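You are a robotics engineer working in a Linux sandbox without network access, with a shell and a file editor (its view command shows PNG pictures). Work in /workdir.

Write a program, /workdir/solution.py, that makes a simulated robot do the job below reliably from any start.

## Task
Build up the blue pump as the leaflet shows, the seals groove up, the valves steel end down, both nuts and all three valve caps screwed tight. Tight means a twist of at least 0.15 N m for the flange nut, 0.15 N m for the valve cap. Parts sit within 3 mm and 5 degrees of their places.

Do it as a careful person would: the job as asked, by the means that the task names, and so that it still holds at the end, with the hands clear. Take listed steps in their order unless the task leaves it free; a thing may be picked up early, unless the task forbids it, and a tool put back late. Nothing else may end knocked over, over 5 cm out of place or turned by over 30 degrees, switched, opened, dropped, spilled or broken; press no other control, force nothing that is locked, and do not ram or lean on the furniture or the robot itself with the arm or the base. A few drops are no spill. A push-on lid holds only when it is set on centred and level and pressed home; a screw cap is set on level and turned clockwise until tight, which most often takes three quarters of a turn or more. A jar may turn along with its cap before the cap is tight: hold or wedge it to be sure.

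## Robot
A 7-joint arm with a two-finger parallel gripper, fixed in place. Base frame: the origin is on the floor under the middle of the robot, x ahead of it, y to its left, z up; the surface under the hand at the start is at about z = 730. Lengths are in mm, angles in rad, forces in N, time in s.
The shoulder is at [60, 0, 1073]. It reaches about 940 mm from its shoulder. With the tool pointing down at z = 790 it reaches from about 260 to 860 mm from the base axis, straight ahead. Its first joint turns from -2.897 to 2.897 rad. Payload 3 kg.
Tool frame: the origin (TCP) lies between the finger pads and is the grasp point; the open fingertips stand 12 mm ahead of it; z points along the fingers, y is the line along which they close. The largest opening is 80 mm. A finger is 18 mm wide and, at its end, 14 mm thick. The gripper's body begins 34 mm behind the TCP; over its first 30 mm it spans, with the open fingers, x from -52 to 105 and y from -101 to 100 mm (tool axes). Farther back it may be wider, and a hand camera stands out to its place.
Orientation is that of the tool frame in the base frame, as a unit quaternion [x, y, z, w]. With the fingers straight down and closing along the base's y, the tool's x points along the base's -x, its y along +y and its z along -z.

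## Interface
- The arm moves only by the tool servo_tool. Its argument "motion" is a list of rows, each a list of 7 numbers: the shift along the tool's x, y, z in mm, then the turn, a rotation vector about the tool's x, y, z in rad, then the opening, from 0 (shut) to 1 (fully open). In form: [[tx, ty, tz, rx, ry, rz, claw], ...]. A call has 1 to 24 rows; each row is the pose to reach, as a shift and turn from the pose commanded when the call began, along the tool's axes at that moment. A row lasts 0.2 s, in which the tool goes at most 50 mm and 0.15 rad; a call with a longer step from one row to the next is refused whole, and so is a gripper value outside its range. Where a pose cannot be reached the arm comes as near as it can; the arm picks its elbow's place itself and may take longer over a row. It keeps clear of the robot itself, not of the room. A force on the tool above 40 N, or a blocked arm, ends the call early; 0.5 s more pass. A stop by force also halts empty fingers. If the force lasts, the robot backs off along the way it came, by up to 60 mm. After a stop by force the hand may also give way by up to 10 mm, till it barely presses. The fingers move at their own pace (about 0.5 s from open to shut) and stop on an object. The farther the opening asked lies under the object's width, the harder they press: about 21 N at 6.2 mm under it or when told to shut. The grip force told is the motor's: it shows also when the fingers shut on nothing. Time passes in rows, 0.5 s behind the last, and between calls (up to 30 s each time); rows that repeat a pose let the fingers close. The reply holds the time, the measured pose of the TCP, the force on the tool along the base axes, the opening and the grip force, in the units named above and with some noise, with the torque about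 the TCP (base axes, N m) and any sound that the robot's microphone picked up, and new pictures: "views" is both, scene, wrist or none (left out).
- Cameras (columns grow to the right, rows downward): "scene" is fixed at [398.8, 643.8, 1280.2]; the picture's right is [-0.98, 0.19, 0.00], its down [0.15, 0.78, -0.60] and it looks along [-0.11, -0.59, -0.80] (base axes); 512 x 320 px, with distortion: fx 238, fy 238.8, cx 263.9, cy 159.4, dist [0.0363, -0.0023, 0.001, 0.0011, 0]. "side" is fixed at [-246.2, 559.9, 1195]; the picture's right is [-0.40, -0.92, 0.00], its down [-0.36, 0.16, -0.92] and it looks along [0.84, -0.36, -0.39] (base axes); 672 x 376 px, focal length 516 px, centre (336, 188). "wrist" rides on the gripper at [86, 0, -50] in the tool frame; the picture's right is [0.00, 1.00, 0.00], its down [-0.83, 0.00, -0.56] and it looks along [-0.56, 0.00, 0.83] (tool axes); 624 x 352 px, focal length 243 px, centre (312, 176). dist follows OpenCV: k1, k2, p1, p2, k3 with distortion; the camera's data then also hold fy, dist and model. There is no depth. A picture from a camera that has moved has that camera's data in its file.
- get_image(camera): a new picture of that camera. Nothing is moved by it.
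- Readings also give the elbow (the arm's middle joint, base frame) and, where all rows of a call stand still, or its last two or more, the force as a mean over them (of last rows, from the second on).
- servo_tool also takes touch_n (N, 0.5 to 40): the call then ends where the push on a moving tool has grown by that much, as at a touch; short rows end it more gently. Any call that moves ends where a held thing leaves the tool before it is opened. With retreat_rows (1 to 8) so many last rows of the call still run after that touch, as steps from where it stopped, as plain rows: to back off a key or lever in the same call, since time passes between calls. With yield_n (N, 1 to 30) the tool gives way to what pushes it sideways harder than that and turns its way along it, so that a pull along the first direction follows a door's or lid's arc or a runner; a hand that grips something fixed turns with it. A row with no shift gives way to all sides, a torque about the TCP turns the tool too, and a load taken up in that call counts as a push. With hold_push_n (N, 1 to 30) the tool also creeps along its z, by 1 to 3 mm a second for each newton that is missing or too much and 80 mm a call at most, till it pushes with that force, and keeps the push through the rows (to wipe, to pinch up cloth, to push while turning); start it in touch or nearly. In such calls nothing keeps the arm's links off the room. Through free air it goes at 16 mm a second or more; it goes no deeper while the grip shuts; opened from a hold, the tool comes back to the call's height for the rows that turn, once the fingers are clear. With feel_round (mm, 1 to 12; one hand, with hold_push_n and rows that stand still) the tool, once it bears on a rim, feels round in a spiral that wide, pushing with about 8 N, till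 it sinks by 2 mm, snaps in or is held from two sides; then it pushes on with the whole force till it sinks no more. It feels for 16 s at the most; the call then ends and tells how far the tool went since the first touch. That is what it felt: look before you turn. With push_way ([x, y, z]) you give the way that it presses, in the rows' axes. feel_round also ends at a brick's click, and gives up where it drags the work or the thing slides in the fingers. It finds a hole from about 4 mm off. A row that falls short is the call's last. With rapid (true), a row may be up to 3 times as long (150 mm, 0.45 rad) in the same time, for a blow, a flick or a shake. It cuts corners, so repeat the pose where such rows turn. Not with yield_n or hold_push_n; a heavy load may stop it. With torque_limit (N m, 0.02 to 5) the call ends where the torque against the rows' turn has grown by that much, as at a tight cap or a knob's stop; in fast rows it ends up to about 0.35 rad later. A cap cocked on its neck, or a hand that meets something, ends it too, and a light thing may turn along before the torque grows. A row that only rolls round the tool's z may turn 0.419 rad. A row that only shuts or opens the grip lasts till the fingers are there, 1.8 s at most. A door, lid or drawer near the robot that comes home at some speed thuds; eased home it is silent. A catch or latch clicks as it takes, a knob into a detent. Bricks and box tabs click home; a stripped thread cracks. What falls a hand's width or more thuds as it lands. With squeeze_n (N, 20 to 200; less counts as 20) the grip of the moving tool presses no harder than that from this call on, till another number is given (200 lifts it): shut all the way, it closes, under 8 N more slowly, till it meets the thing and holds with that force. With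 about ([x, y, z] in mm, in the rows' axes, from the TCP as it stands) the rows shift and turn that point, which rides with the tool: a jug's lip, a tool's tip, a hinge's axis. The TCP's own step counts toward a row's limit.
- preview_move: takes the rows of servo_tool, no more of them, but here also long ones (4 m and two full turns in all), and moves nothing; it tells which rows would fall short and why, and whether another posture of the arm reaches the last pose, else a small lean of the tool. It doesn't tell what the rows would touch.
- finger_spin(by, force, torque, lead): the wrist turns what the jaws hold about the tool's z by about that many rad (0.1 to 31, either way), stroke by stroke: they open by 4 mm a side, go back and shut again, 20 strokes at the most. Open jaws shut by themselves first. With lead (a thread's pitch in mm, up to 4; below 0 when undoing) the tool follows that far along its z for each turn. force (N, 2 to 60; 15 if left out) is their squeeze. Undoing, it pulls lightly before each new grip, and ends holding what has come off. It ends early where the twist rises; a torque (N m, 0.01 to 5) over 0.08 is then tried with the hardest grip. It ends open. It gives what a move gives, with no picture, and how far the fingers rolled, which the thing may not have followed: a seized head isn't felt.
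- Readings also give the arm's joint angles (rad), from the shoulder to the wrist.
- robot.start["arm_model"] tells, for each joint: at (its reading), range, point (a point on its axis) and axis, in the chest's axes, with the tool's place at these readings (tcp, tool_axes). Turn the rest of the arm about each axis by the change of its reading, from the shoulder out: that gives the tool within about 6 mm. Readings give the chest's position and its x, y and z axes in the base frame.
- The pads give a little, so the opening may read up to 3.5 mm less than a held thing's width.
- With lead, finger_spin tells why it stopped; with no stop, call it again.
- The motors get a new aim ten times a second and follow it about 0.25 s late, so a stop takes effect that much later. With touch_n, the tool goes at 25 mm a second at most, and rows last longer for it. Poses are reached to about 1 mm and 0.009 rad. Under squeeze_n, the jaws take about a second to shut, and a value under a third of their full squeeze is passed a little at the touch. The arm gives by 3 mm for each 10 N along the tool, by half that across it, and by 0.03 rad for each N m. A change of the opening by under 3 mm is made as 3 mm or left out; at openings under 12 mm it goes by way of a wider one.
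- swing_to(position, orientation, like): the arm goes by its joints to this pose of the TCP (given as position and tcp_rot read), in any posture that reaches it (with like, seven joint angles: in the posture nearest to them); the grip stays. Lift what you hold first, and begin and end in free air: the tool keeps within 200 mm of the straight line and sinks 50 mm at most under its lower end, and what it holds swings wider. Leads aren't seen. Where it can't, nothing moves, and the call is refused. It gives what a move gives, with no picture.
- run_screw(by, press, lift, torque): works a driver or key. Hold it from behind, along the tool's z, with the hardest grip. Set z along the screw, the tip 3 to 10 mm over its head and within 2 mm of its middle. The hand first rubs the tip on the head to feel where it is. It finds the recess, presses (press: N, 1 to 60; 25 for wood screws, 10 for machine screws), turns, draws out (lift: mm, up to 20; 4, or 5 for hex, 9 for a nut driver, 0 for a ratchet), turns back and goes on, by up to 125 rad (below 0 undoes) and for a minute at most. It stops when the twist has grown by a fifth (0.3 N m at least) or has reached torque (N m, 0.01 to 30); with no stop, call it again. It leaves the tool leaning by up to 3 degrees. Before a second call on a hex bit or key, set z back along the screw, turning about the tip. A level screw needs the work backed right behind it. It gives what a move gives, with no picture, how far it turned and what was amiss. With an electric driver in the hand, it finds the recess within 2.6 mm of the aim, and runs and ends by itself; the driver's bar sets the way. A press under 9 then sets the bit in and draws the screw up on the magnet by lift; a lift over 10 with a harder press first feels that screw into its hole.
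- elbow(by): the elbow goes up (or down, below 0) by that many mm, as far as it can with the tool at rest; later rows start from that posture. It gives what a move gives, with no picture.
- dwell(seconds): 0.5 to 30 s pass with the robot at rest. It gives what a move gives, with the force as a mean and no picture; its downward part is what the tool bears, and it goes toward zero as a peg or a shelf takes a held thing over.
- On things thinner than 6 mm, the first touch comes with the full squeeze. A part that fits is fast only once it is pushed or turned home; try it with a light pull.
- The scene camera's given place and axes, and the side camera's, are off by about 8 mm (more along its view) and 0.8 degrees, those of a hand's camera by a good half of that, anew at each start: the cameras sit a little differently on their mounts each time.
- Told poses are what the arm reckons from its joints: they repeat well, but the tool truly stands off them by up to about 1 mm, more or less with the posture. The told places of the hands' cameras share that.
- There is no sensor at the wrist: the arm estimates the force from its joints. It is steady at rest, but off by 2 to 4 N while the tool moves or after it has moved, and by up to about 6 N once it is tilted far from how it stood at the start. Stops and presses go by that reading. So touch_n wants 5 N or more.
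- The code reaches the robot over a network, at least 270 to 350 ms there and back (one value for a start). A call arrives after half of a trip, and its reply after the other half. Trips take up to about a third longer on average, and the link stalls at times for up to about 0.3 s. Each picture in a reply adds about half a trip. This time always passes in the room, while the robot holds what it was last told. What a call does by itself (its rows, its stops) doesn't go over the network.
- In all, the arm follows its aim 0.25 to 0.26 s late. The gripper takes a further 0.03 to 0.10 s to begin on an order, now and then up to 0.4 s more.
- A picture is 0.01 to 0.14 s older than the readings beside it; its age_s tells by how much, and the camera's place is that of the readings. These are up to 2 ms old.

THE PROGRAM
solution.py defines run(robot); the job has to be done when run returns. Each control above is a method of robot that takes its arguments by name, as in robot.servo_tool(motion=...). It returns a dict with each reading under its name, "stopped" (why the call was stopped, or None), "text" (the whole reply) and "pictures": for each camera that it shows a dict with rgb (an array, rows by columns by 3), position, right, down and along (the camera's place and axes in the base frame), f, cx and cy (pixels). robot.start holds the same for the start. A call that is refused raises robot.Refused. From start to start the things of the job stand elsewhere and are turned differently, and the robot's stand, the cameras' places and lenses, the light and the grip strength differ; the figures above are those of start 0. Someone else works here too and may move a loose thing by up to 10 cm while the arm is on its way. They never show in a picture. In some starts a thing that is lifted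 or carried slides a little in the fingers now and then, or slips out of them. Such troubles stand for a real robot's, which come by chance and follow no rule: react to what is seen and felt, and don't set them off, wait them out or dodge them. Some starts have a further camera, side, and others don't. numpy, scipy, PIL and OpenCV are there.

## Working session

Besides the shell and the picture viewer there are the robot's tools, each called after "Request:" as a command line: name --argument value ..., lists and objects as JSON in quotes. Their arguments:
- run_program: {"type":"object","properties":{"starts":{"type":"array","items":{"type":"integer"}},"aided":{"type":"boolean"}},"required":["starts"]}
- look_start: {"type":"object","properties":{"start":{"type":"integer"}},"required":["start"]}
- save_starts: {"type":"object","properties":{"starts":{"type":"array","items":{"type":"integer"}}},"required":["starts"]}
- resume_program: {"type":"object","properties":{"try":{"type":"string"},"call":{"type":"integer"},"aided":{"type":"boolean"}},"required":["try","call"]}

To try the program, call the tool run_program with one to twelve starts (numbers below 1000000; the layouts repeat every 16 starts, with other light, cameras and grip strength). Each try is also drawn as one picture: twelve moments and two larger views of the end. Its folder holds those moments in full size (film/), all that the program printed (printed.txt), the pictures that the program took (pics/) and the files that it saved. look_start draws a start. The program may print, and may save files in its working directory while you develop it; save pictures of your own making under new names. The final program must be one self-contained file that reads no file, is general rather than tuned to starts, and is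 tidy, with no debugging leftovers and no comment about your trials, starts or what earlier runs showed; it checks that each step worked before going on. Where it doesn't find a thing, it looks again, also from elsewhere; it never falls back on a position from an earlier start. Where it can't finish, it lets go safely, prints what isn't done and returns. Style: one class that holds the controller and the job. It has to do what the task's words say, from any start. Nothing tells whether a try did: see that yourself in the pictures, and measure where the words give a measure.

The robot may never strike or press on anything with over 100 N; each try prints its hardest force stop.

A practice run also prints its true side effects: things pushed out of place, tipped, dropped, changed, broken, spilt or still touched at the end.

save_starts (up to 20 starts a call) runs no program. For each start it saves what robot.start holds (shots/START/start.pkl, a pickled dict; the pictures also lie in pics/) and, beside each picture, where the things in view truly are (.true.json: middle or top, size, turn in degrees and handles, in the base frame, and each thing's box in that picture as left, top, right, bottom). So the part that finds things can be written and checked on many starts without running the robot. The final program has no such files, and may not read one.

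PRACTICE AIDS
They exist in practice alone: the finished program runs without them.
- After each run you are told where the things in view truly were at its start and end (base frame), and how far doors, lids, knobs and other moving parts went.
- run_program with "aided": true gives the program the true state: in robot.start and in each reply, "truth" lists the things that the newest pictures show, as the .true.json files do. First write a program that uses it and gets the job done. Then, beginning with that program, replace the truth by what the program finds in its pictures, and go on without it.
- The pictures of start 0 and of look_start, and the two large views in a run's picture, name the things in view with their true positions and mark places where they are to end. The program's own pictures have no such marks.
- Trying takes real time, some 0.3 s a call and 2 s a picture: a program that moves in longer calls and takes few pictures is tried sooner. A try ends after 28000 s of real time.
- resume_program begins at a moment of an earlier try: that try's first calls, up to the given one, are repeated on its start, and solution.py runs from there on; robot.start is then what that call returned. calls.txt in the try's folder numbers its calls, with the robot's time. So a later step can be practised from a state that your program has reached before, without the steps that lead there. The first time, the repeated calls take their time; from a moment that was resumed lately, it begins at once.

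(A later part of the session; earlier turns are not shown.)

```bash
cd /workdir; cat src/d_see.py
```

```text
    # ---------------------------------------------------------------- bench

    @staticmethod
    def tones(view):
        """Lightness, greenness and warmth of each pixel."""
        red, green, blue = cv2.split(np.log(cv2.GaussianBlur(view.rgb.astype(np.float32), (0, 0), 0.7) + 6))
        return cv2.merge([(red + green + blue) / 3, green - (red + blue) / 2, red - blue])

    def learn_mat(self, views):
        """Takes the mat's colour from round the pump."""
        grid = self.grid(self.pump, 150, 220, 4.0)
        tones = np.concatenate([self.flatten(view, self.tones(view), grid, BENCH)
                                [self.flatten(view, view.clear, grid, BENCH) > 0] for view in views])
        self.mat = np.median(tones[tones[:, 1] > 0.06], 0)

    def contrast(self, view):
        """Gives the view `tone`, the colour against that of the mat near by, and `solid`: 1 where it is no mat."""
        if hasattr(view, 'solid'):
            return
        tones = self.tones(view)
        greenish = (abs(tones[..., 1] - self.mat[1] - 0.02) < 0.08) & (abs(tones[..., 2] - self.mat[2]) < 0.16)
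        weight = greenish = cv2.erode(greenish.astype(np.float32), disc(1)) * view.clear
        mat = tones.copy()
        mat[..., 1:] = self.mat[1:]
        for sigma in (16, 9):
            mat = (blur(tones * weight[..., None], sigma) + 0.02 * mat) / (blur(weight, sigma)[..., None] + 0.02)
            unlike = np.linalg.norm((tones - mat) / np.float32([0.33, 0.065, 0.15]), axis=2)
            weight = greenish * cv2.erode((unlike < 1).astype(np.float32), disc(1))
        view.tone, view.solid = tones - mat, ramp(unlike, 0.8, 1.5).astype(np.float32)

    def built_solids(self):
        """The pump as far as it is built."""
        on_top = head_solids(PLATE - BENCH) + [box(14, 105, HEAD_TOP - BENCH, STUD_TOP - BENCH)]
        return pump_solids() + (on_top if self.head_on else [])

    def cover(self, view, solids, place, yaw):
        """Takes what these bodies hide out of the view's `open` area."""
        for solid in solids:
            pixels = self.project(view, at_height(place, BENCH) + solid @ turn(yaw * UP).T)
            hull = cv2.convexHull(np.round(np.clip(pixels, -9000, 9000)).astype(np.int32))
            cv2.fillConvexPoly(view.open, hull, 0)
            cv2.polylines(view.open, [hull], True, 0, 4)

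    def merged(self, views, image, grid, z):
        """The mean of `image(view)` over the views that see a cell, and the count of these views."""
        total, count = 0, 0
        for view in views:
            seen = self.flatten(view, view.open, grid, z)
            total, count = total + seen * self.flatten(view, image(view), grid, z), count + seen
        return total / np.maximum(count, 0.5), count

    def learn_tape(self, views):
        """Finds the yellow lines on the mat."""
        yellow, _ = self.merged(views, lambda view: np.float32(view.tone[..., 2] > 0.4), self.bench, BENCH)
        lines = cv2.morphologyEx(np.uint8(yellow > 0.6), cv2.MORPH_CLOSE, np.ones((25, 1)))
        lines = cv2.morphologyEx(lines, cv2.MORPH_OPEN, np.ones((130, 1)))
        self.tape = cv2.dilate(lines, np.ones((81, 3))).astype(np.float32)

    def uncover(self, view):
        """Gives the view `open`: 1 where it can tell whether something lies on the bench."""
        self.contrast(view)
        view.open = view.clear.astype(np.float32)
        self.cover(view, self.built_solids(), self.pump, self.back)

    def hide_tape(self, view):
        tape = cv2.warpPerspective(self.tape, self.homography(view, self.bench, BENCH), view.open.shape[::-1])
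        view.open[(tape > 0.1) & (view.tone[..., 2] > 0.05) & (view.tone[..., 0] > -0.1)] = 0

    def placements(self, image, pattern):
        """Poses on the bench at which a pattern matches this map, the best first."""
        x, y = np.meshgrid(*[np.arange(-120, 121, self.bench.cell)] * 2, indexing='ij')
        guesses = []
        for turned in np.radians(np.arange(-90, 90, 4)):
            across, along = x * math.cos(turned) + y * math.sin(turned), y * math.cos(turned) - x * math.sin(turned)
            merit = cv2.filter2D(image, -1, np.float32(pattern(across, along)))
            cell = np.unravel_index(merit.argmax(), merit.shape)
            guesses.append((merit[cell], [*self.place_of(self.bench, *cell)[:2], BENCH, 0, 0, self.back + turned]))
        DBG('head merits', [round(float(g[0]), 2) for g in sorted(guesses, reverse=True)[:8]])
        return [np.array(pose) for _, pose in sorted(guesses, reverse=True)[:8]]

    def find_head(self, views):
        """The head, if these views show it standing, upside down or lying on the bench."""
        pale, _ = self.merged(views, lambda view: np.clip(view.tone[..., 0], -0.5, 0.6) * view.solid
                              - ramp(view.tone[..., 2], 0.25, 0.5), self.bench, BENCH + HEAD_HEIGHT)
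        light, _ = self.merged(views, lambda view: np.clip(view.tone[..., 0], -0.5, 1.5), self.bench, BENCH + HEAD_HEIGHT)
        fits = [(*self.fit(views, edges, guess, [5, 5, 0, 0, 0, 0.06], (4, 3, 2)), kind)
                for kind, edges, guesses in ((HEAD, head_edges, self.placements(pale, upright_pattern)),
                                             (FLIPPED_HEAD, flipped_edges, self.placements(light, flipped_pattern)[:2]))
                for guess in guesses]
        pose, share, kind = max(fits, key=lambda fit: fit[1])
        DBG('head', pose, [round(float(fit[1]), 2) for fit in fits])
        if share > 0.48:
            return SimpleNamespace(kind=kind, place=pose[:3], yaw=pose[5])
        solid, _ = self.merged(views, lambda view: 2 * view.solid - 1, self.bench, BENCH + 28)
        fits = [self.fit(views, lying_edges, guess + [*shift * heading(guess[5]), 0, 0, flip], [5, 5, 0, 0, 0, 0.06],
                         (6, 4, 3, 2))
                for guess in self.placements(solid, lying_pattern) for flip in (0, math.pi)
                for shift in (-6, -3, 0, 3, 6)]
        pose, share = max(fits, key=lambda fit: fit[1])
        DBG('head lying', pose, sorted(round(float(fit[1]), 2) for fit in fits)[::-1][:8])
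        return SimpleNamespace(kind=LYING_HEAD, place=pose[:3], yaw=pose[5]) if share > 0.45 else None

    def blobs(self, views, grid):
        """Places where all views agree that something small stands on the mat."""
        solid, count = self.merged(views, lambda view: view.solid, grid, BENCH + 3)
        known = np.float32(count > 0.5)
        solid = ramp(solid, 0.55, 0.9) * known
        reach = np.hypot(*np.meshgrid(*[np.arange(-12, 13) * grid.cell] * 2))
        merit = 0
        for radius in (7.5, 10, 13, 16):
            inner, outer = [cv2.filter2D(solid, -1, np.float32(zone / zone.sum()))
                            / np.maximum(cv2.filter2D(known, -1, np.float32(zone / zone.sum())), 0.4)
                            for zone in (reach < radius, abs(reach - radius - 4.5) < 2.5)]
            merit = np.maximum(merit, inner - 1.2 * outer)
        peaks = (merit > 0.45) & (merit == cv2.dilate(merit, disc(16 / grid.cell)))
        return [self.place_of(grid, *cell) + BENCH * UP for cell in np.argwhere(peaks)]

    def outline_match(self, views, place, kind):
        """How many square mm of blob an upright part of this kind explains, and where it stands best."""
        grid, play = self.grid(place, 64, 64, 1.0), 6
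        rings = np.vstack([arc(place + z * UP, radius + 0.8, 20)[:, :3] for radius, z in kind.rings])
        gain = 0
        for view in views:
            eye = self.camera(view)[0]
            shadow = eye + (rings - eye) * ((eye[2] - BENCH) / (eye[2] - rings[:, 2:]))
            corners = np.stack(self.cell_of(grid, shadow)[::-1], 1) - play
            outline = np.zeros(np.array(grid.shape) - 2 * play, np.uint8)
            cv2.fillConvexPoly(outline, cv2.convexHull(np.int32(corners * 16)), 255, cv2.LINE_8, 4)
            signed = self.flatten(view, (2 * view.solid - 1) * view.open, grid, BENCH)
            gain = gain + cv2.matchTemplate(signed, np.float32(outline) / 255, cv2.TM_CCORR) / len(views)
        row, column = np.unravel_index(gain.argmax(), gain.shape)
        return gain[row, column], place + (row - play) * grid.down + (column - play) * grid.right

    def sample(self, view, image, points):
        pixels = self.project(view, points).astype(np.float32)
        return cv2.remap(image, pixels[None], None, cv2.INTER_LINEAR)[0]

    def top_tone(self, views, place, kind, radius):
        ring = arc(place + kind.height * UP, radius, 16)[:, :3]
        return np.median([self.sample(view, view.tone, ring).mean(0) for view in views], 0)

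    def witnesses(self, views, place):
        """The views that show this place best."""
        ring = np.vstack([arc(place + z * UP, 10, 8)[:, :3] for z in (0, 16)])
        rated = [(np.mean(self.sample(view, view.open, ring)), math.dist(view.eye, place), view) for view in views]
        rated = [(seen - distance / 1000, view) for seen, distance, view in rated
                 if seen > 0.45 and math.dist(view.eye[:2], place[:2]) < 1.5 * (view.eye[2] - BENCH)]
        return [view for _, view in sorted(rated, key=lambda pair: -pair[0])[:8]]

    def edge_strength(self, view, points, tangents):
        """From 0 to 1: how sharply the picture changes across these bits of edge."""
        if not hasattr(view, 'slopes'):
            logs = np.log(cv2.GaussianBlur(view.rgb.astype(np.float32), (0, 0), 0.7) + 8)
            view.slopes = [cv2.Sobel(logs, -1, dx, 1 - dx, scale=0.125) for dx in (1, 0)]
        pixels = self.project(view, points)
        way = self.project(view, points + 0.1 * tangents) - pixels
        way /= np.linalg.norm(way, axis=-1, keepdims=True) + 1e-9
        gx, gy, clear = [cv2.remap(image, pixels.astype(np.float32), None, cv2.INTER_LINEAR)
                         for image in (*view.slopes, view.clear)]
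        across = np.linalg.norm(gx * way[..., 1:] - gy * way[..., :1], axis=-1)
        along = np.linalg.norm(gx * way[..., :1] + gy * way[..., 1:], axis=-1)
        slope = np.maximum(across - along, 0)
        return clear * slope / (slope + 0.08), clear

    def pin(self, views, kind, place, play, model=part_edges, yaws=None):
        """The exact place of a small part that is within `play` of `place`, its yaw, and how well its edges match."""
        steps = np.arange(-play, play + 0.1, 0.5 if play < 6 else 1.0)
        shifts = np.array([(x, y, 0) for x in steps for y in steps])
        ways = 36 if 0 < kind.tilt < math.pi else 6 if kind.flats else 1
        best = -1,
        for yaw in yaws or np.arange(ways) * math.pi / 18:
            axes, total, count = turn(yaw * UP), 0, 1e-6
            for view in views:
                edges = model(kind, (view.eye - place) @ axes)
                strength, clear = self.edge_strength(view, place + shifts[:, None] + edges[:, :3] @ axes.T,
                                                     edges[:, 3:] @ axes.T)
                total, count = total + strength.sum(1), count + np.maximum(clear.sum(1), len(edges) / 2)
            merit = total / count
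            if merit.max() > best[0]:
                best = merit.max(), [*(place + shifts[merit.argmax()]), 0, 0, yaw]
        pose, share = self.fit(views, lambda eye: model(kind, eye), best[1], [1, 1, 0, 0, 0, 0.1 * (ways > 1)],
                               (1.5, 1.5))
        return pose[:3], pose[5], best[0], share

    def marked(self, views, kind, place, yaw):
        """Above 0 where the colours bear out that a part's ends are where this pose has them, below 0 where not."""
        if kind.name not in MARKS:
            return 0.0
        channel, least, *rings = MARKS[kind.name]
        axes, tones = turn(yaw * UP), []
        for radius, z in rings:
            seen = [(view, fallen_edges(kind, (view.eye - place) @ axes, arc((0, 0, z), radius, 32))[:, :3])
                    for view in views]
            tones.append([tone[channel] for view, points in seen if len(points)
                          for tone in self.sample(view, view.tone, place + points @ axes.T)])
        return np.clip(np.mean(tones[0]) - np.mean(tones[1]) - least, -0.2, 0.2) if all(tones) else 0.0

    def recognise(self, views, place):
        """The part that these close views show at this place, in whatever way it lies. None if it is no part."""
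        best = SimpleNamespace(kind=None, score=0.39)
        for kind in (*SMALL, *FALLEN):
            fits = [self.pin(views, kind, place, 10, fallen_edges)]
            if 0 < kind.tilt < math.pi:
                fits.append(self.pin(views, kind, fits[0][0], 2, fallen_edges, [fits[0][1] + math.pi]))
            for spot, yaw, strength, _ in fits:
                ring = arc(spot + kind.middle * UP, 0.7 * kind.upright.radius, 16)[:, :3]
                brass = np.median([self.sample(view, view.tone, ring)[:, 2] for view in views]) > 0.55
                score = strength + 0.3 * self.marked(views, kind, spot, yaw)
                if score > best.score and (brass == (kind.upright is CAP) or kind.upright is RETAINER):
                    best = SimpleNamespace(kind=kind, place=spot, yaw=yaw, score=score)
        return best if best.kind else None

    def identify(self, views, place):
        """What stands at this place, going by its outline, its edges and its colours."""
        thing = SimpleNamespace(kind=UNKNOWN, place=place, yaw=0.0, score=1.42)
        views = self.witnesses(views, place)
        matches = [(*self.outline_match(views, place, kind), kind)
                   for kind in (DOWEL, RETAINER, SEAL, NUT, VALVE, CAP, JET)] if views else []
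        most = max([gain for gain, _, _ in matches] + [100])
        for gain, spot, kind in matches:
            if gain < 0.75 * most:
                continue
            spot, yaw, _, share = self.pin(views[:4], kind, spot, 3) if kind is not JET else (spot, 0, 0, 0.55)
            rim = self.top_tone(views, spot, kind, (kind.rings[-1][0] + kind.bore) / 2)
            looks = np.array([rim[0], rim[2], self.top_tone(views, spot, kind, 2)[0]])
            score = gain / most + share - 2 * abs(looks - np.clip(looks, *kind.looks.T)).sum()
            if score > thing.score:
                thing = SimpleNamespace(kind=kind, place=spot, yaw=yaw, score=score)
        return thing

    @staticmethod
    def side_shadows(big, across, along):
        """The wedges beside the leaflet that it hides from the camera but does not fill."""
        front = across[(big * (across[:, None] > 100)).argmax(0)]
        middle = abs(along) < 100
        slope, offset = np.polyfit(along[middle], front[middle], 1)
        behind = across[:, None] - slope * along - offset
        off_the_edge = along[abs(front - slope * along - offset) > 5]
        ends = off_the_edge[off_the_edge < 0].max(initial=-999), off_the_edge[off_the_edge > 0].min(initial=999)
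        if not 300 < ends[1] - ends[0] < 600:
            return np.zeros(big.shape, bool)
        aside = np.maximum(ends[0] - along - slope * behind, along + slope * behind - ends[1])
        return (aside > 2) & (aside < np.minimum(behind + 8, 70)) & (across[:, None] < 290)

    def map_bench(self, views):
        """Maps the big things round the work: a wall, leaflets that lean back, and low things at the side."""
        solid, count = self.merged(views, lambda view: view.solid, self.bench, BENCH + 3)
        across, along = [(np.arange(size) - size // 2) * self.bench.cell for size in self.bench.shape]
        taken = np.uint8(np.where(count > 0.5, solid > 0.8, across[:, None] > 150))
        big = taken * cv2.dilate(cv2.morphologyEx(taken, cv2.MORPH_OPEN, disc(10)), disc(4))
        heights, upright = np.float32(100 * big), big * ~self.side_shadows(big, across, along)
        rising = 0
        for row in np.flatnonzero(across > 100):
            heights[row] = rising = upright[row] * (rising + 1.9 * self.bench.cell)
        off_the_bench = (across < 0) & (big[:, abs(along) < 200].mean(1) > 0.8)
        heights[across < across[off_the_bench].max(initial=-999) + 14] = 0
        heights[:, big[abs(across + 50) < 150].mean(0) > 0.95] = 1000
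        self.fixed, self.bare = heights, 1 - big

    def missing(self, kind):
        return sum(step.kind is kind for step, _ in self.to_do)

    def lacking(self, kind):
        """How many parts of this kind are still to be fitted but not known to lie on the bench."""
        return self.missing(kind) - sum(thing.kind.name == kind.name for thing in self.things)

    def read_bench(self, views):
        """Lists the loose things that these views show and maps the rest. At first the parts stand as they were
        laid out; what turns up later may have fallen, and counts as unknown till it is seen from near by."""
        for view in views:
            self.uncover(view)
        first = self.tape is None
        if first:
            self.learn_tape(views)
        head = None if self.head_on else self.find_head(views)
        for view in views:
            self.hide_tape(view)
            if head:
                self.cover(view, solids_of(head.kind), head.place, head.yaw)
        self.map_bench(views)
        known = [thing for thing in self.things if thing.kind.grip_width and not thing.kind.big]
        self.things = known + [head] * bool(head)
        places = [place for place in self.blobs(views, self.bench)
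                  if all(math.dist(place, thing.place) > 14 for thing in known)]
        for thing in sorted((self.identify(views, place) for place in places), key=lambda thing: -thing.score):
            if thing.kind is not JET and not (first and self.lacking(thing.kind) > 0):
                thing.kind = UNKNOWN
            if first and not thing.kind.grip_width:
                self.passed_over.append(thing.place)
            self.things.append(thing)
        DBG(THINGS(self))
```

```bash
cd /workdir; cat src/f_job.py; cat t40.py; cat o.sh; cat ed.py
```

```text
    # ------------------------------------------------------------- handling

    def straighten(self):
        """Swings the arm back into its plain posture, elbow up, high above the bench."""
        position = self.on_bench(-40, 0, 1000)
        way = bearing(position)
        DBG('straighten', len(_L.calls), np.array(self.joints))
        self.to_height(position[2], 40)
        self.go(position, way + 0.79)
        self.note(self.robot.swing_to(position=position.tolist(), like=[way, 0, 0, 2.3, 0, 0.9, -0.79],
                                      orientation=Rotation.from_matrix(tool_axes(way + 0.79)).as_quat().tolist()))
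        DBG('   ->', np.array(self.joints), self.position - position, _L.calls[-1][2]['time_s'] - _L.calls[-2][2]['time_s'], self.stopped[:60], self.width)

    def cross_to(self, end, points):
        """Moves over to a station at travelling height; by way of the pump where the direct way is tight."""
        start, room = (self.position, self.yaw, self.lean), self.grown(self.height_map(), 14)
        if not all(self.clears(room, *pose, points) and stretch(*pose) > REACH[0] for pose in self.line(start, end, 20)):
            hub = self.on_bench(-50, 0, end[0][2] + 10)
            for _, way, _ in (start, end):
                self.go(hub, bearing(hub) + np.clip(way - bearing(hub), -1.8, 3.3))
        return self.go(*end)

    def travel(self, position, yaw, lean=LEVEL):
        """Rises, crosses over and comes down to the pose. Tells whether it got there. The arm is straightened on
        the way where its elbow has wandered aside or its wrist has flipped over."""
        points, z = hand_points(self.opening), max(TRAVEL, position[2])
        if self.held and self.held.kind.big:
            points, z = np.vstack([points, box(107, 27, -8, HEAD.grip_height + 6)]), max(z, TRAVEL + 25)
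        end = at_height(position, z), self.unwrap(yaw, position), lean
        if self.position[2] < z - 3:
            self.to_height(z, 30)
        if abs(self.joints[2]) > (1.6 if self.held else 0.9) or abs(self.joints[4]) > 2.4:
            self.straighten()
        if not self.cross_to(end, points):
            self.straighten()
            self.cross_to(end, points)
        if z > position[2] and math.dist(self.position[:2], position[:2]) < 20:
            self.go(position, yaw, lean, 25)
        DBG('   travel', self.position - position, self.stopped[:60], np.array(_L.calls[-1][2]['joint angles']))
        return math.dist(self.position, position) < 6

    def survey(self, views=()):
        """Looks over the whole bench, from other places each time, and lists what lies on it."""
        self.travel(self.on_bench(-50, 0, 930), self.back)
        self.opening = 0.0
        views, shift = list(views), (0, 35, -35)[self.surveys % 3]
        self.surveys += 1
        for across, turned, pitch, way in ((-130, 0, 0.3, 1), (-10, 0, 0.3, -1),
                                           (-40, math.pi, 0.3, 1), (80, math.pi, 0.45, -1)):
            if across == -40:
                self.go(self.on_bench(0, -60, 930), self.back + math.pi / 2)
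            for along in (-150, 20, 190)[::way]:
                views.append(self.look_from(self.on_bench(across, along + shift, 930), self.back + turned, pitch))
        self.read_bench(views)
        strangers = [thing for thing in self.things if not thing.kind.grip_width]
        strangers.sort(key=lambda thing: sum(math.dist(thing.place, place) < 10 for place in self.passed_over))
        for thing in strangers[:4]:
            if any(self.lacking(kind) > 0 for kind in SMALL):
                self.inspect(thing)

    def inspect(self, thing):
        """Looks at an unknown thing from near by, from four sides, and lists it as a part if it is one that lacks."""
        views = []
        for way in self.back + np.arange(-1, 3) * math.pi / 2:
            pose = self.choose([(thing.place + z * UP, way + turned, pitched(pitch), z / 8 + 5 * (abs(turned) + pitch))
                                for z in (45, 70, 100, 145) for turned in (0, -0.4, 0.4) for pitch in (0, 0.3)], 70)
            if pose:
                self.opening = pose.opening
                self.travel(pose.position, pose.yaw, pose.lean)
                views.append(self.snap())
                self.uncover(views[-1])
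        part = views and self.recognise(views, thing.place)
        DBG('inspect', len(_L.calls), thing.place[:2], len(views), part and (part.kind.name, round(part.kind.tilt, 2), part.place[:2], round(part.yaw, 2), round(part.score, 2)), part and TR(part.kind, part.place))
        if part and self.lacking(part.kind.upright) > 0 and not any(
                other.kind.grip_width and math.dist(other.place, part.place) < 10 for other in self.things):
            thing.kind, thing.place, thing.yaw = part.kind, part.place, part.yaw
        else:
            self.passed_over.append(thing.place)

    def refind(self, thing):
        """Takes a close look at a thing and corrects its place. Tells whether it is still there."""
        views = [self.snap()]
        if thing.kind.big:
            edges, least = ((lying_edges, 0.3) if thing.kind is LYING_HEAD else
                            (head_edges if thing.kind is HEAD else flipped_edges, 0.42))
            pose, share = self.fit(views, edges, [*thing.place, 0, 0, thing.yaw], [4, 4, 0, 0, 0, 0.04], (9, 6, 4, 3, 2))
            place, yaw, there = pose[:3], pose[5], share > least
            DBG('  refind head', (place - thing.place)[:2], 'str 1 share', share, TR(thing.kind, place), 'est', place[:2])
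        else:
            place, yaw, strength, share = self.pin(views, thing.kind, thing.place, 5)
            there = strength > 0.47 and share > 0.3
            DBG('  refind', thing.kind.name, (place - thing.place)[:2], 'str', strength, 'share', share, TR(thing.kind, place), 'est', place[:2])
        if there:
            thing.place, thing.yaw = place, yaw
        return there

    def shut_on(self, kind):
        """Closes the jaws: softly on a seal, which has to stay round. Tells whether they hold such a part."""
        soft = kind.name == SEAL.name
        for _ in range(3):
            for opening in (30, 26, 26) if soft else (kind.grip_width + 6, 0):
                self.opening = opening
                self.stay(5 if soft else 2)
            if not soft or self.width > kind.grip_width - 0.25:
                break
            DBG('  regrip', self.width)
        return self.holds(kind)

    def presses_on(self, kind):
        return self.width > 3 and self.squeeze > (0.5 if kind.name == SEAL.name else 10)

    def holds(self, kind):
        """Whether the jaws hold such a part the way they should."""
        return self.presses_on(kind) and -2 < self.width - kind.grip_width < 5

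    def still_held(self):
        """Whether the part is still in the jaws, even if it has turned in them."""
        if self.held and not self.presses_on(self.held.kind):
            self.held = None
        return bool(self.held)

    def pick(self, thing, grip):
        """Takes a thing off the bench. Tells whether it is in the jaws."""
        kind, rise = thing.kind, grip.position - thing.place
        DBG('pick', len(_L.calls), kind.name, thing.place[:2], 'yaw', grip.yaw, grip.lean, grip.worth)
        self.opening = grip.opening
        if self.travel(grip.position + 50 * UP, grip.yaw, grip.lean) and (kind.tilt or self.refind(thing)):
            self.settle(thing.place + rise + 50 * UP, grip.yaw, grip.lean)
            self.to_height(BENCH + kind.height + 22, 12, touch_n=10)
            for _ in range(2):
                if self.go(thing.place + rise, grip.yaw, grip.lean, 3, touch_n=8):
                    break
            DBG('  down', self.position - thing.place - rise, self.stopped[:50])
            if self.position[2] < grip.position[2] + 2.5:
                self.settle(thing.place + rise, grip.yaw, grip.lean)
                if self.shut_on(kind):
                    DBG('  shut', self.position - thing.place - rise, self.width, self.squeeze, self.stopped[:50])
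                    self.things = [other for other in self.things if other is not thing]
                    self.held = SimpleNamespace(kind=kind, height=self.position[2] - BENCH, grip=grip,
                                                turned=thing.yaw - self.yaw,
                                                offset=(thing.place - self.position) @ self.axes[:, 0])
                    DBG(INHAND(self, 'shut'))
                    self.to_height(self.position[2] + 15, 5)
                    return self.still_held()
                DBG('  MISSED', self.width, self.squeeze)
                self.jaws(grip.opening)
        self.failed.append(grip)
        if not kind.big:
            thing.kind = UNKNOWN
        return False

    def let_go(self):
        """Opens the jaws a little and draws them up, clear of the part."""
        self.jaws(self.held.kind.grip_width + 13)
        self.held = None
        self.to_height(self.position[2] + 32, 6)

    def set_aside(self, becomes=None):
        """Stands the held thing on a free spot. Tells whether it stayed in the jaws till there."""
        for _ in range(4):
            pose, thing = self.free_spot(self.held, becomes or self.held.kind)
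            DBG('aside', len(_L.calls), thing.place, pose.yaw, pose.worth)
            if self.travel(pose.position + 35 * UP, pose.yaw, pose.lean):
                break
            self.failed.append(pose)
        else:
            raise RuntimeError(f'no spot for the {self.held.kind.name} could be reached')
        self.settle(pose.position + 35 * UP, pose.yaw, pose.lean)
        DBG(INHAND(self, 'aside'))
        if not self.still_held():
            return False
        self.to_height(pose.position[2] + 8, 7, touch_n=10)
        self.lower(pose.position[2] - (0.5 if thing.kind is SEAL else 1.5))
        thing.place = at_height(self.position, BENCH)
        self.let_go()
        self.things.append(thing)
        return True

    def turn_over(self):
        """Pitches the hand the other way and puts the fallen part down, which settles a quarter turn further."""
        held, angle = self.held, TURNING[0] - TURNING[1]
        kind, pitch = held.kind, sum(TURNING) - held.grip.lean[1]
        touching = (middle_height(kind.upright, kind.tilt - angle) + (held.height - kind.middle) * math.cos(angle)
                    + kind.shift * math.sin(angle))
        held.height, held.turned = max(touching, kind.grip_height) + 1.5, math.pi * (pitch > 0)
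        held.grip = SimpleNamespace(**{**vars(held.grip), 'lean': pitched(pitch)})
        if self.set_aside(kind.then):
            self.things[-1].kind = UNKNOWN

    def draw_clear(self, head):
        """Draws the lying head a little away from the pump, with a fingertip behind its tube in each gap.
        Tells whether there was room for that."""
        away = head.yaw + math.pi * (heading(head.yaw) @ (head.place - self.pump) < 0)
        start = at_height(head.place + 15 * heading(head.yaw) - 16.5 * heading(away), BENCH + 51.5)
        pose = self.choose([(start + 8 * heading(away), away + math.pi, pitched(-pitch), 10 * pitch)
                            for pitch in (0, 0.15, 0.3)], 36, [head])
        DBG('draw', head.place, pose)
        if not pose or (self.pump - head.place) @ heading(self.back) > 130:
            return False
        self.opening = pose.opening
        if not self.travel(start + 40 * UP, pose.yaw, pose.lean):
            return False
        self.settle(start + 40 * UP, pose.yaw, pose.lean)
        self.lower(start[2])
        self.go(self.position + 35 * heading(away), pose.yaw, pose.lean, 4, touch_n=20)
        return True

    def stand_up(self):
        """Rolls the head, held lying, onto the rim of its foot and pushes it on till it drops upright.
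        Tells whether there was room for that."""
        pose = self.tipping_pose(self.held)
        DBG('tipping', len(_L.calls), pose)
        if not (pose and self.travel(pose.position + 20 * UP, pose.yaw, pose.lean)):
            return False
        self.settle(pose.position + 20 * UP, pose.yaw, pose.lean)
        DBG(INHAND(self, 'tipping'))
        if self.still_held():
            self.lower(pose.position[2] - 3, 6)
            self.jaws(pose.opening)
            self.go(self.position - 38 * heading(pose.yaw + self.held.turned) + 7 * UP, pose.yaw, 0.6 * pose.lean, 2)
        self.held = None
        return True

    def fetch(self, kind):
        """Gets a part of this kind into the upright hand."""
        looks = 0
        for _ in range(24):
            thing, grip = self.next_pick(kind)
            lying = next((other for other in self.things if other.kind is LYING_HEAD), None)
            cramped = not (grip and grip.worth) or thing is lying and grip.lean.any() and looks < 3
            if not (lying and cramped and self.draw_clear(lying)) and thing and self.pick(thing, grip):
                if thing.kind is kind and self.serves(grip, kind):
                    return
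                if thing.kind.tilt and self.serves(grip, thing.kind):
                    self.turn_over()
                elif not (thing.kind.big and thing.kind is not HEAD and self.stand_up()) and self.set_aside():
                    continue
            looks += 1
            if looks > 10:
                break
            self.survey()
        raise RuntimeError(f'no {kind.name} could be picked up')

    # ------------------------------------------------------------------ job

    def over(self, along, z):
        """The pose of the hand over a place on the pump."""
        return self.on_bench(0, along, z), self.back + math.pi / 2

    def aim(self, along, z, shift=(0, 0)):
        """Brings the held part over its place."""
        position, yaw = self.over(along, z)
        self.settle(position + self.axes[:, :2] @ np.subtract(shift, (self.held.offset, 0)), yaw, tolerance=0.3)

    def slip_on(self, step, along):
        """Takes a seal over the rim in one short stroke, since the soft grip cannot feel its way."""
        z = step.rim + self.held.height + 1.2
        self.to_height(z + 1, 5)
        self.aim(along, z)
        self.to_height(self.position[2] - 5, 6)
        self.lower(step.release + self.held.height)

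    def feel_in(self, step, along):
        """Lowers the held part into its place, trying a little to the side where it meets the rim.
        Tells whether it went in."""
        rim, release = step.rim + self.held.height, step.release + self.held.height
        self.to_height(rim + 5, 4, touch_n=8)
        for shift in SEARCH:
            self.aim(along, self.position[2], shift)
            self.lower(release)
            if self.position[2] < rim - 3.5:
                break
            DBG('  RIM', shift, self.position[2] - self.held.height)
            self.to_height(self.position[2] + 3.5, 3.5)
        else:
            return False
        if not step.kind.flats and self.position[2] > release + 4.5:
            self.lower(release, 14)
        return self.position[2] < release + 8 and self.holds(step.kind)

    def spin(self, by, torque):
        """Turns the hexagon between the jaws, following its thread. Tells how far it sank."""
        reply = self.note(self.robot.finger_spin(by=float(by), force=40, torque=float(torque),
                                                 lead=math.copysign(THREAD_PITCH, by)))
        self.opening = self.width
        DBG('   spin', by, torque, self.position, reply.get('fingers rolled'), self.stopped[:70], self.width)
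        return reply.get('fingers rolled', 0) * THREAD_PITCH / (2 * math.pi)

    def screw(self, step, along, foot):
        """Turns a nut or cap, whose foot is at this height, in strokes that stay across the pump, where the open
        fingers miss its neighbours. Tells whether it took the twist. Weak jaws slip round at the thread's end,
        so less is asked of them from there on."""
        across = self.over(along, 0)[1]
        DBG('  set', foot)
        for _ in range(36):
            if self.squeeze < 5:
                place = self.on_bench(0, along, max(foot, step.seat) + step.kind.grip_height)
                yaw = self.yaw + FLAT * math.floor((across - self.yaw) / FLAT + 1.25)
                self.go(place, yaw, step=5)
                self.settle(place, yaw)
            foot -= self.spin(max(FLAT, self.yaw - across + FLAT), np.interp(step.seat - foot, (2, 5), TIGHT))
            if self.stopped:
                break
        tight = 'twist' in self.stopped
        DBG('  screwed', _, foot, tight, self.stopped[:60])
        self.jaws(step.kind.grip_width + 13)
        return tight

    def put_on(self, step, along):
        """Takes the held part to its place and leaves it there, unless it does not go in.
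        Tells whether it was screwed tight."""
        held = self.held
        arrived = self.travel(*self.over(along, step.rim + held.height + 25))
        DBG(INHAND(self, 'hover', 1))
        if not (arrived and self.holds(held.kind)):
            return False
        if held.kind is SEAL:
            self.slip_on(step, along)
        elif not self.feel_in(step, along):
            self.to_height(step.rim + held.height + 25, 4)
            return False
        if not held.kind.flats:
            self.let_go()
            return False
        self.held = None
        if math.dist(self.position, self.over(along, self.position[2])[0]) > 1:
            self.jaws(held.kind.grip_width + 10)
        return self.screw(step, along, self.position[2] - held.height)

    def seen_home(self, step, along):
        self.opening = step.kind.grip_width + 13
        self.go(*self.over(along, max(self.position[2], step.seat + 75)), step=15)
        strength = self.pin([self.snap()], step.kind, self.on_bench(0, along, step.seat), 1)[2]
        DBG('  seen', strength)
        return strength > 0.3

    def press(self, step, along, push):
        """Presses on the part with the fingertips. Tells how far its top stands above where it belongs;
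        None if they meet nothing."""
        home = step.seat + step.kind.height + FINGERTIP
        lowest = max(home - 4.5, step.release + step.kind.grip_height - 1)
        self.to_height(max(self.position[2], step.rim + step.kind.height + FINGERTIP + 6), 8)
        self.opening = step.probe
        self.go(*self.over(along, self.position[2]))
        self.stay(2)
        self.settle(*self.over(along, self.position[2]))
        self.lower(lowest, push)
        proud = self.position[2] - home if self.position[2] > lowest + 1.3 else None
        DBG('  press', proud)
        self.to_height(self.position[2] + 10, 5)
        return proud

    def take_back(self, step, along, proud):
        """Lifts a part off that stands on its place but is not home."""
        kind = step.kind
        self.jaws(kind.grip_width + 16)
        self.lower(step.seat + proud + kind.grip_height)
        height = self.position[2] - step.seat - proud
        if kind.flats:
            self.spin(-31, 3 * TIGHT[0])
        if self.shut_on(kind):
            self.held = SimpleNamespace(kind=kind, height=height, turned=math.pi / 2,
                                        grip=SimpleNamespace(lean=LEVEL, opening=kind.grip_width + 13))
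            for _ in range(2):
                if self.to_height(step.rim + height + 25, 3, touch_n=25):
                    return
        self.held = None
        self.jaws(kind.grip_width + 13)

    def bring_home(self, step, along, tight):
        """Tells whether a part is home on this place. Presses or screws it on where it is not yet, and takes it
        back where that does not help."""
        kind = step.kind
        falls_home = kind is DOWEL or kind is RETAINER
        for attempt in range(3):
            if falls_home and self.seen_home(step, along):
                return True
            proud = self.press(step, along, step.push + 5 * bool(attempt))
            if proud is None:
                return falls_home and self.seen_home(step, along)
            if proud < SEATED and (tight or not kind.flats):
                return True
            if kind.flats and attempt < 2:
                self.jaws(kind.grip_width + 13)
                tight = self.screw(step, along, step.seat + proud)
        self.take_back(step, along, proud)
        return False

    def install(self, step, along):
        """Fits one part; starts over with it where that goes wrong."""
        for _ in range(6):
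            self.fetch(step.kind)
            tight = self.put_on(step, along)
            if not self.still_held() and self.bring_home(step, along, tight):
                return
            DBG('FAILED', step.kind.name, along, len(_L.calls))
            if not (self.held and self.set_aside()):
                self.survey()
        raise RuntimeError(f'a {step.kind.name} could not be fitted')

    def build(self):
        views = self.find_pump()[1:7]
        self.learn_mat(views)
        self.bench = self.grid(self.pump, 350, 440, 2.0)
        self.fixed = np.zeros(self.bench.shape, np.float32)
        self.survey(views)
        while self.to_do:
            step, along = self.to_do[0]
            self.install(step, along)
            self.head_on |= step.kind is HEAD
            self.to_do.pop(0)
            DBG(FITTED(self, step.kind, along))

    def withdraw(self):
        """Puts down what the jaws still hold and takes the hand clear of the work."""
        if self.still_held():
            try:
                self.set_aside()
            except RuntimeError:
                self.travel(self.held.grip.position + 30 * UP, self.held.grip.yaw, self.held.grip.lean)
                self.lower(BENCH + self.held.height)
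                self.let_go()
        self.to_height(max(self.position[2], TRAVEL + 60), 20)

    def run(self):
        try:
            self.build()
        except (RuntimeError, self.robot.Refused) as trouble:
            left = ', '.join(f'{self.missing(step.kind)} x {step.kind.name}' for step in STEPS if self.missing(step.kind))
            print(f'Stopped, since {trouble}. Not fitted: {left}.')
        self.withdraw()


def run(robot):
    PumpBuilder(robot).run()
import pickle,sys,glob,numpy as np,math
from scipy.spatial.transform import Rotation as R
for run in sorted(sum([glob.glob(f'runs/{p}_*') for p in sys.argv[1:]],[])):
    try: C=pickle.load(open(run+'/log.pkl','rb'))
    except: continue
    A=[]
    for i,(n,kw,r) in enumerate(C):
        if 'joint angles' in r and 'elbow' in r:
            q=r['joint angles']; p=np.array(r['position']); z=R.from_quat(r['tcp_rot']).as_matrix()[:,2]; b=math.atan2(p[1],p[0]-60); e=r['elbow']
            rr=math.hypot(p[0]-60,p[1]); out=z[0]*math.cos(b)+z[1]*math.sin(b)
            A.append((abs(e[1]*math.cos(b)-(e[0]-60)*math.sin(b)),abs(q[4]),q[5],abs(q[0]-b),out-(rr-330)/700,rr,i))
    A=np.array(A); k=A[:,0].argmax()
    print(run[5:],'elbow aside %.0f (r %.0f #%d) J5 %.1f J6min %.2f J1off %.1f out-excess %.2f'%(A[k,0],A[k,5],A[k,6],A[:,1].max(),A[:,2].min(),A[:,3].max(),A[:,4].max()))
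# o.sh run [from [to]] : compact log
grep -v -e '^   travel' -e '^head' -e '^guess' -e '^calib' -e '^   lower' -e '^spots' -e '^   spin' runs/$1/out.txt | grep -v ' 2[56]\.[0-9] stopped.*left the tool' | sed 's/stopped in row/r/; s/the force on the tool[a-z ]*/F /; s/ est .*//; s/\.0\([],]\)/\1/g; s/  */ /g' | cut -c1-${W:-150} | sed -n "${2:-1},${3:-\$}p"
def sub(f,a,b):
    s=open('/workdir/src/'+f).read(); assert s.count(a)==1,(f,a,s.count(a)); open('/workdir/src/'+f,'w').write(s.replace(a,b))
def between(f,a,b,new):
    s=open('/workdir/src/'+f).read(); i=s.index(a); j=s.index(b,i) if b else len(s); open('/workdir/src/'+f,'w').write(s[:i]+new+s[j:])
```

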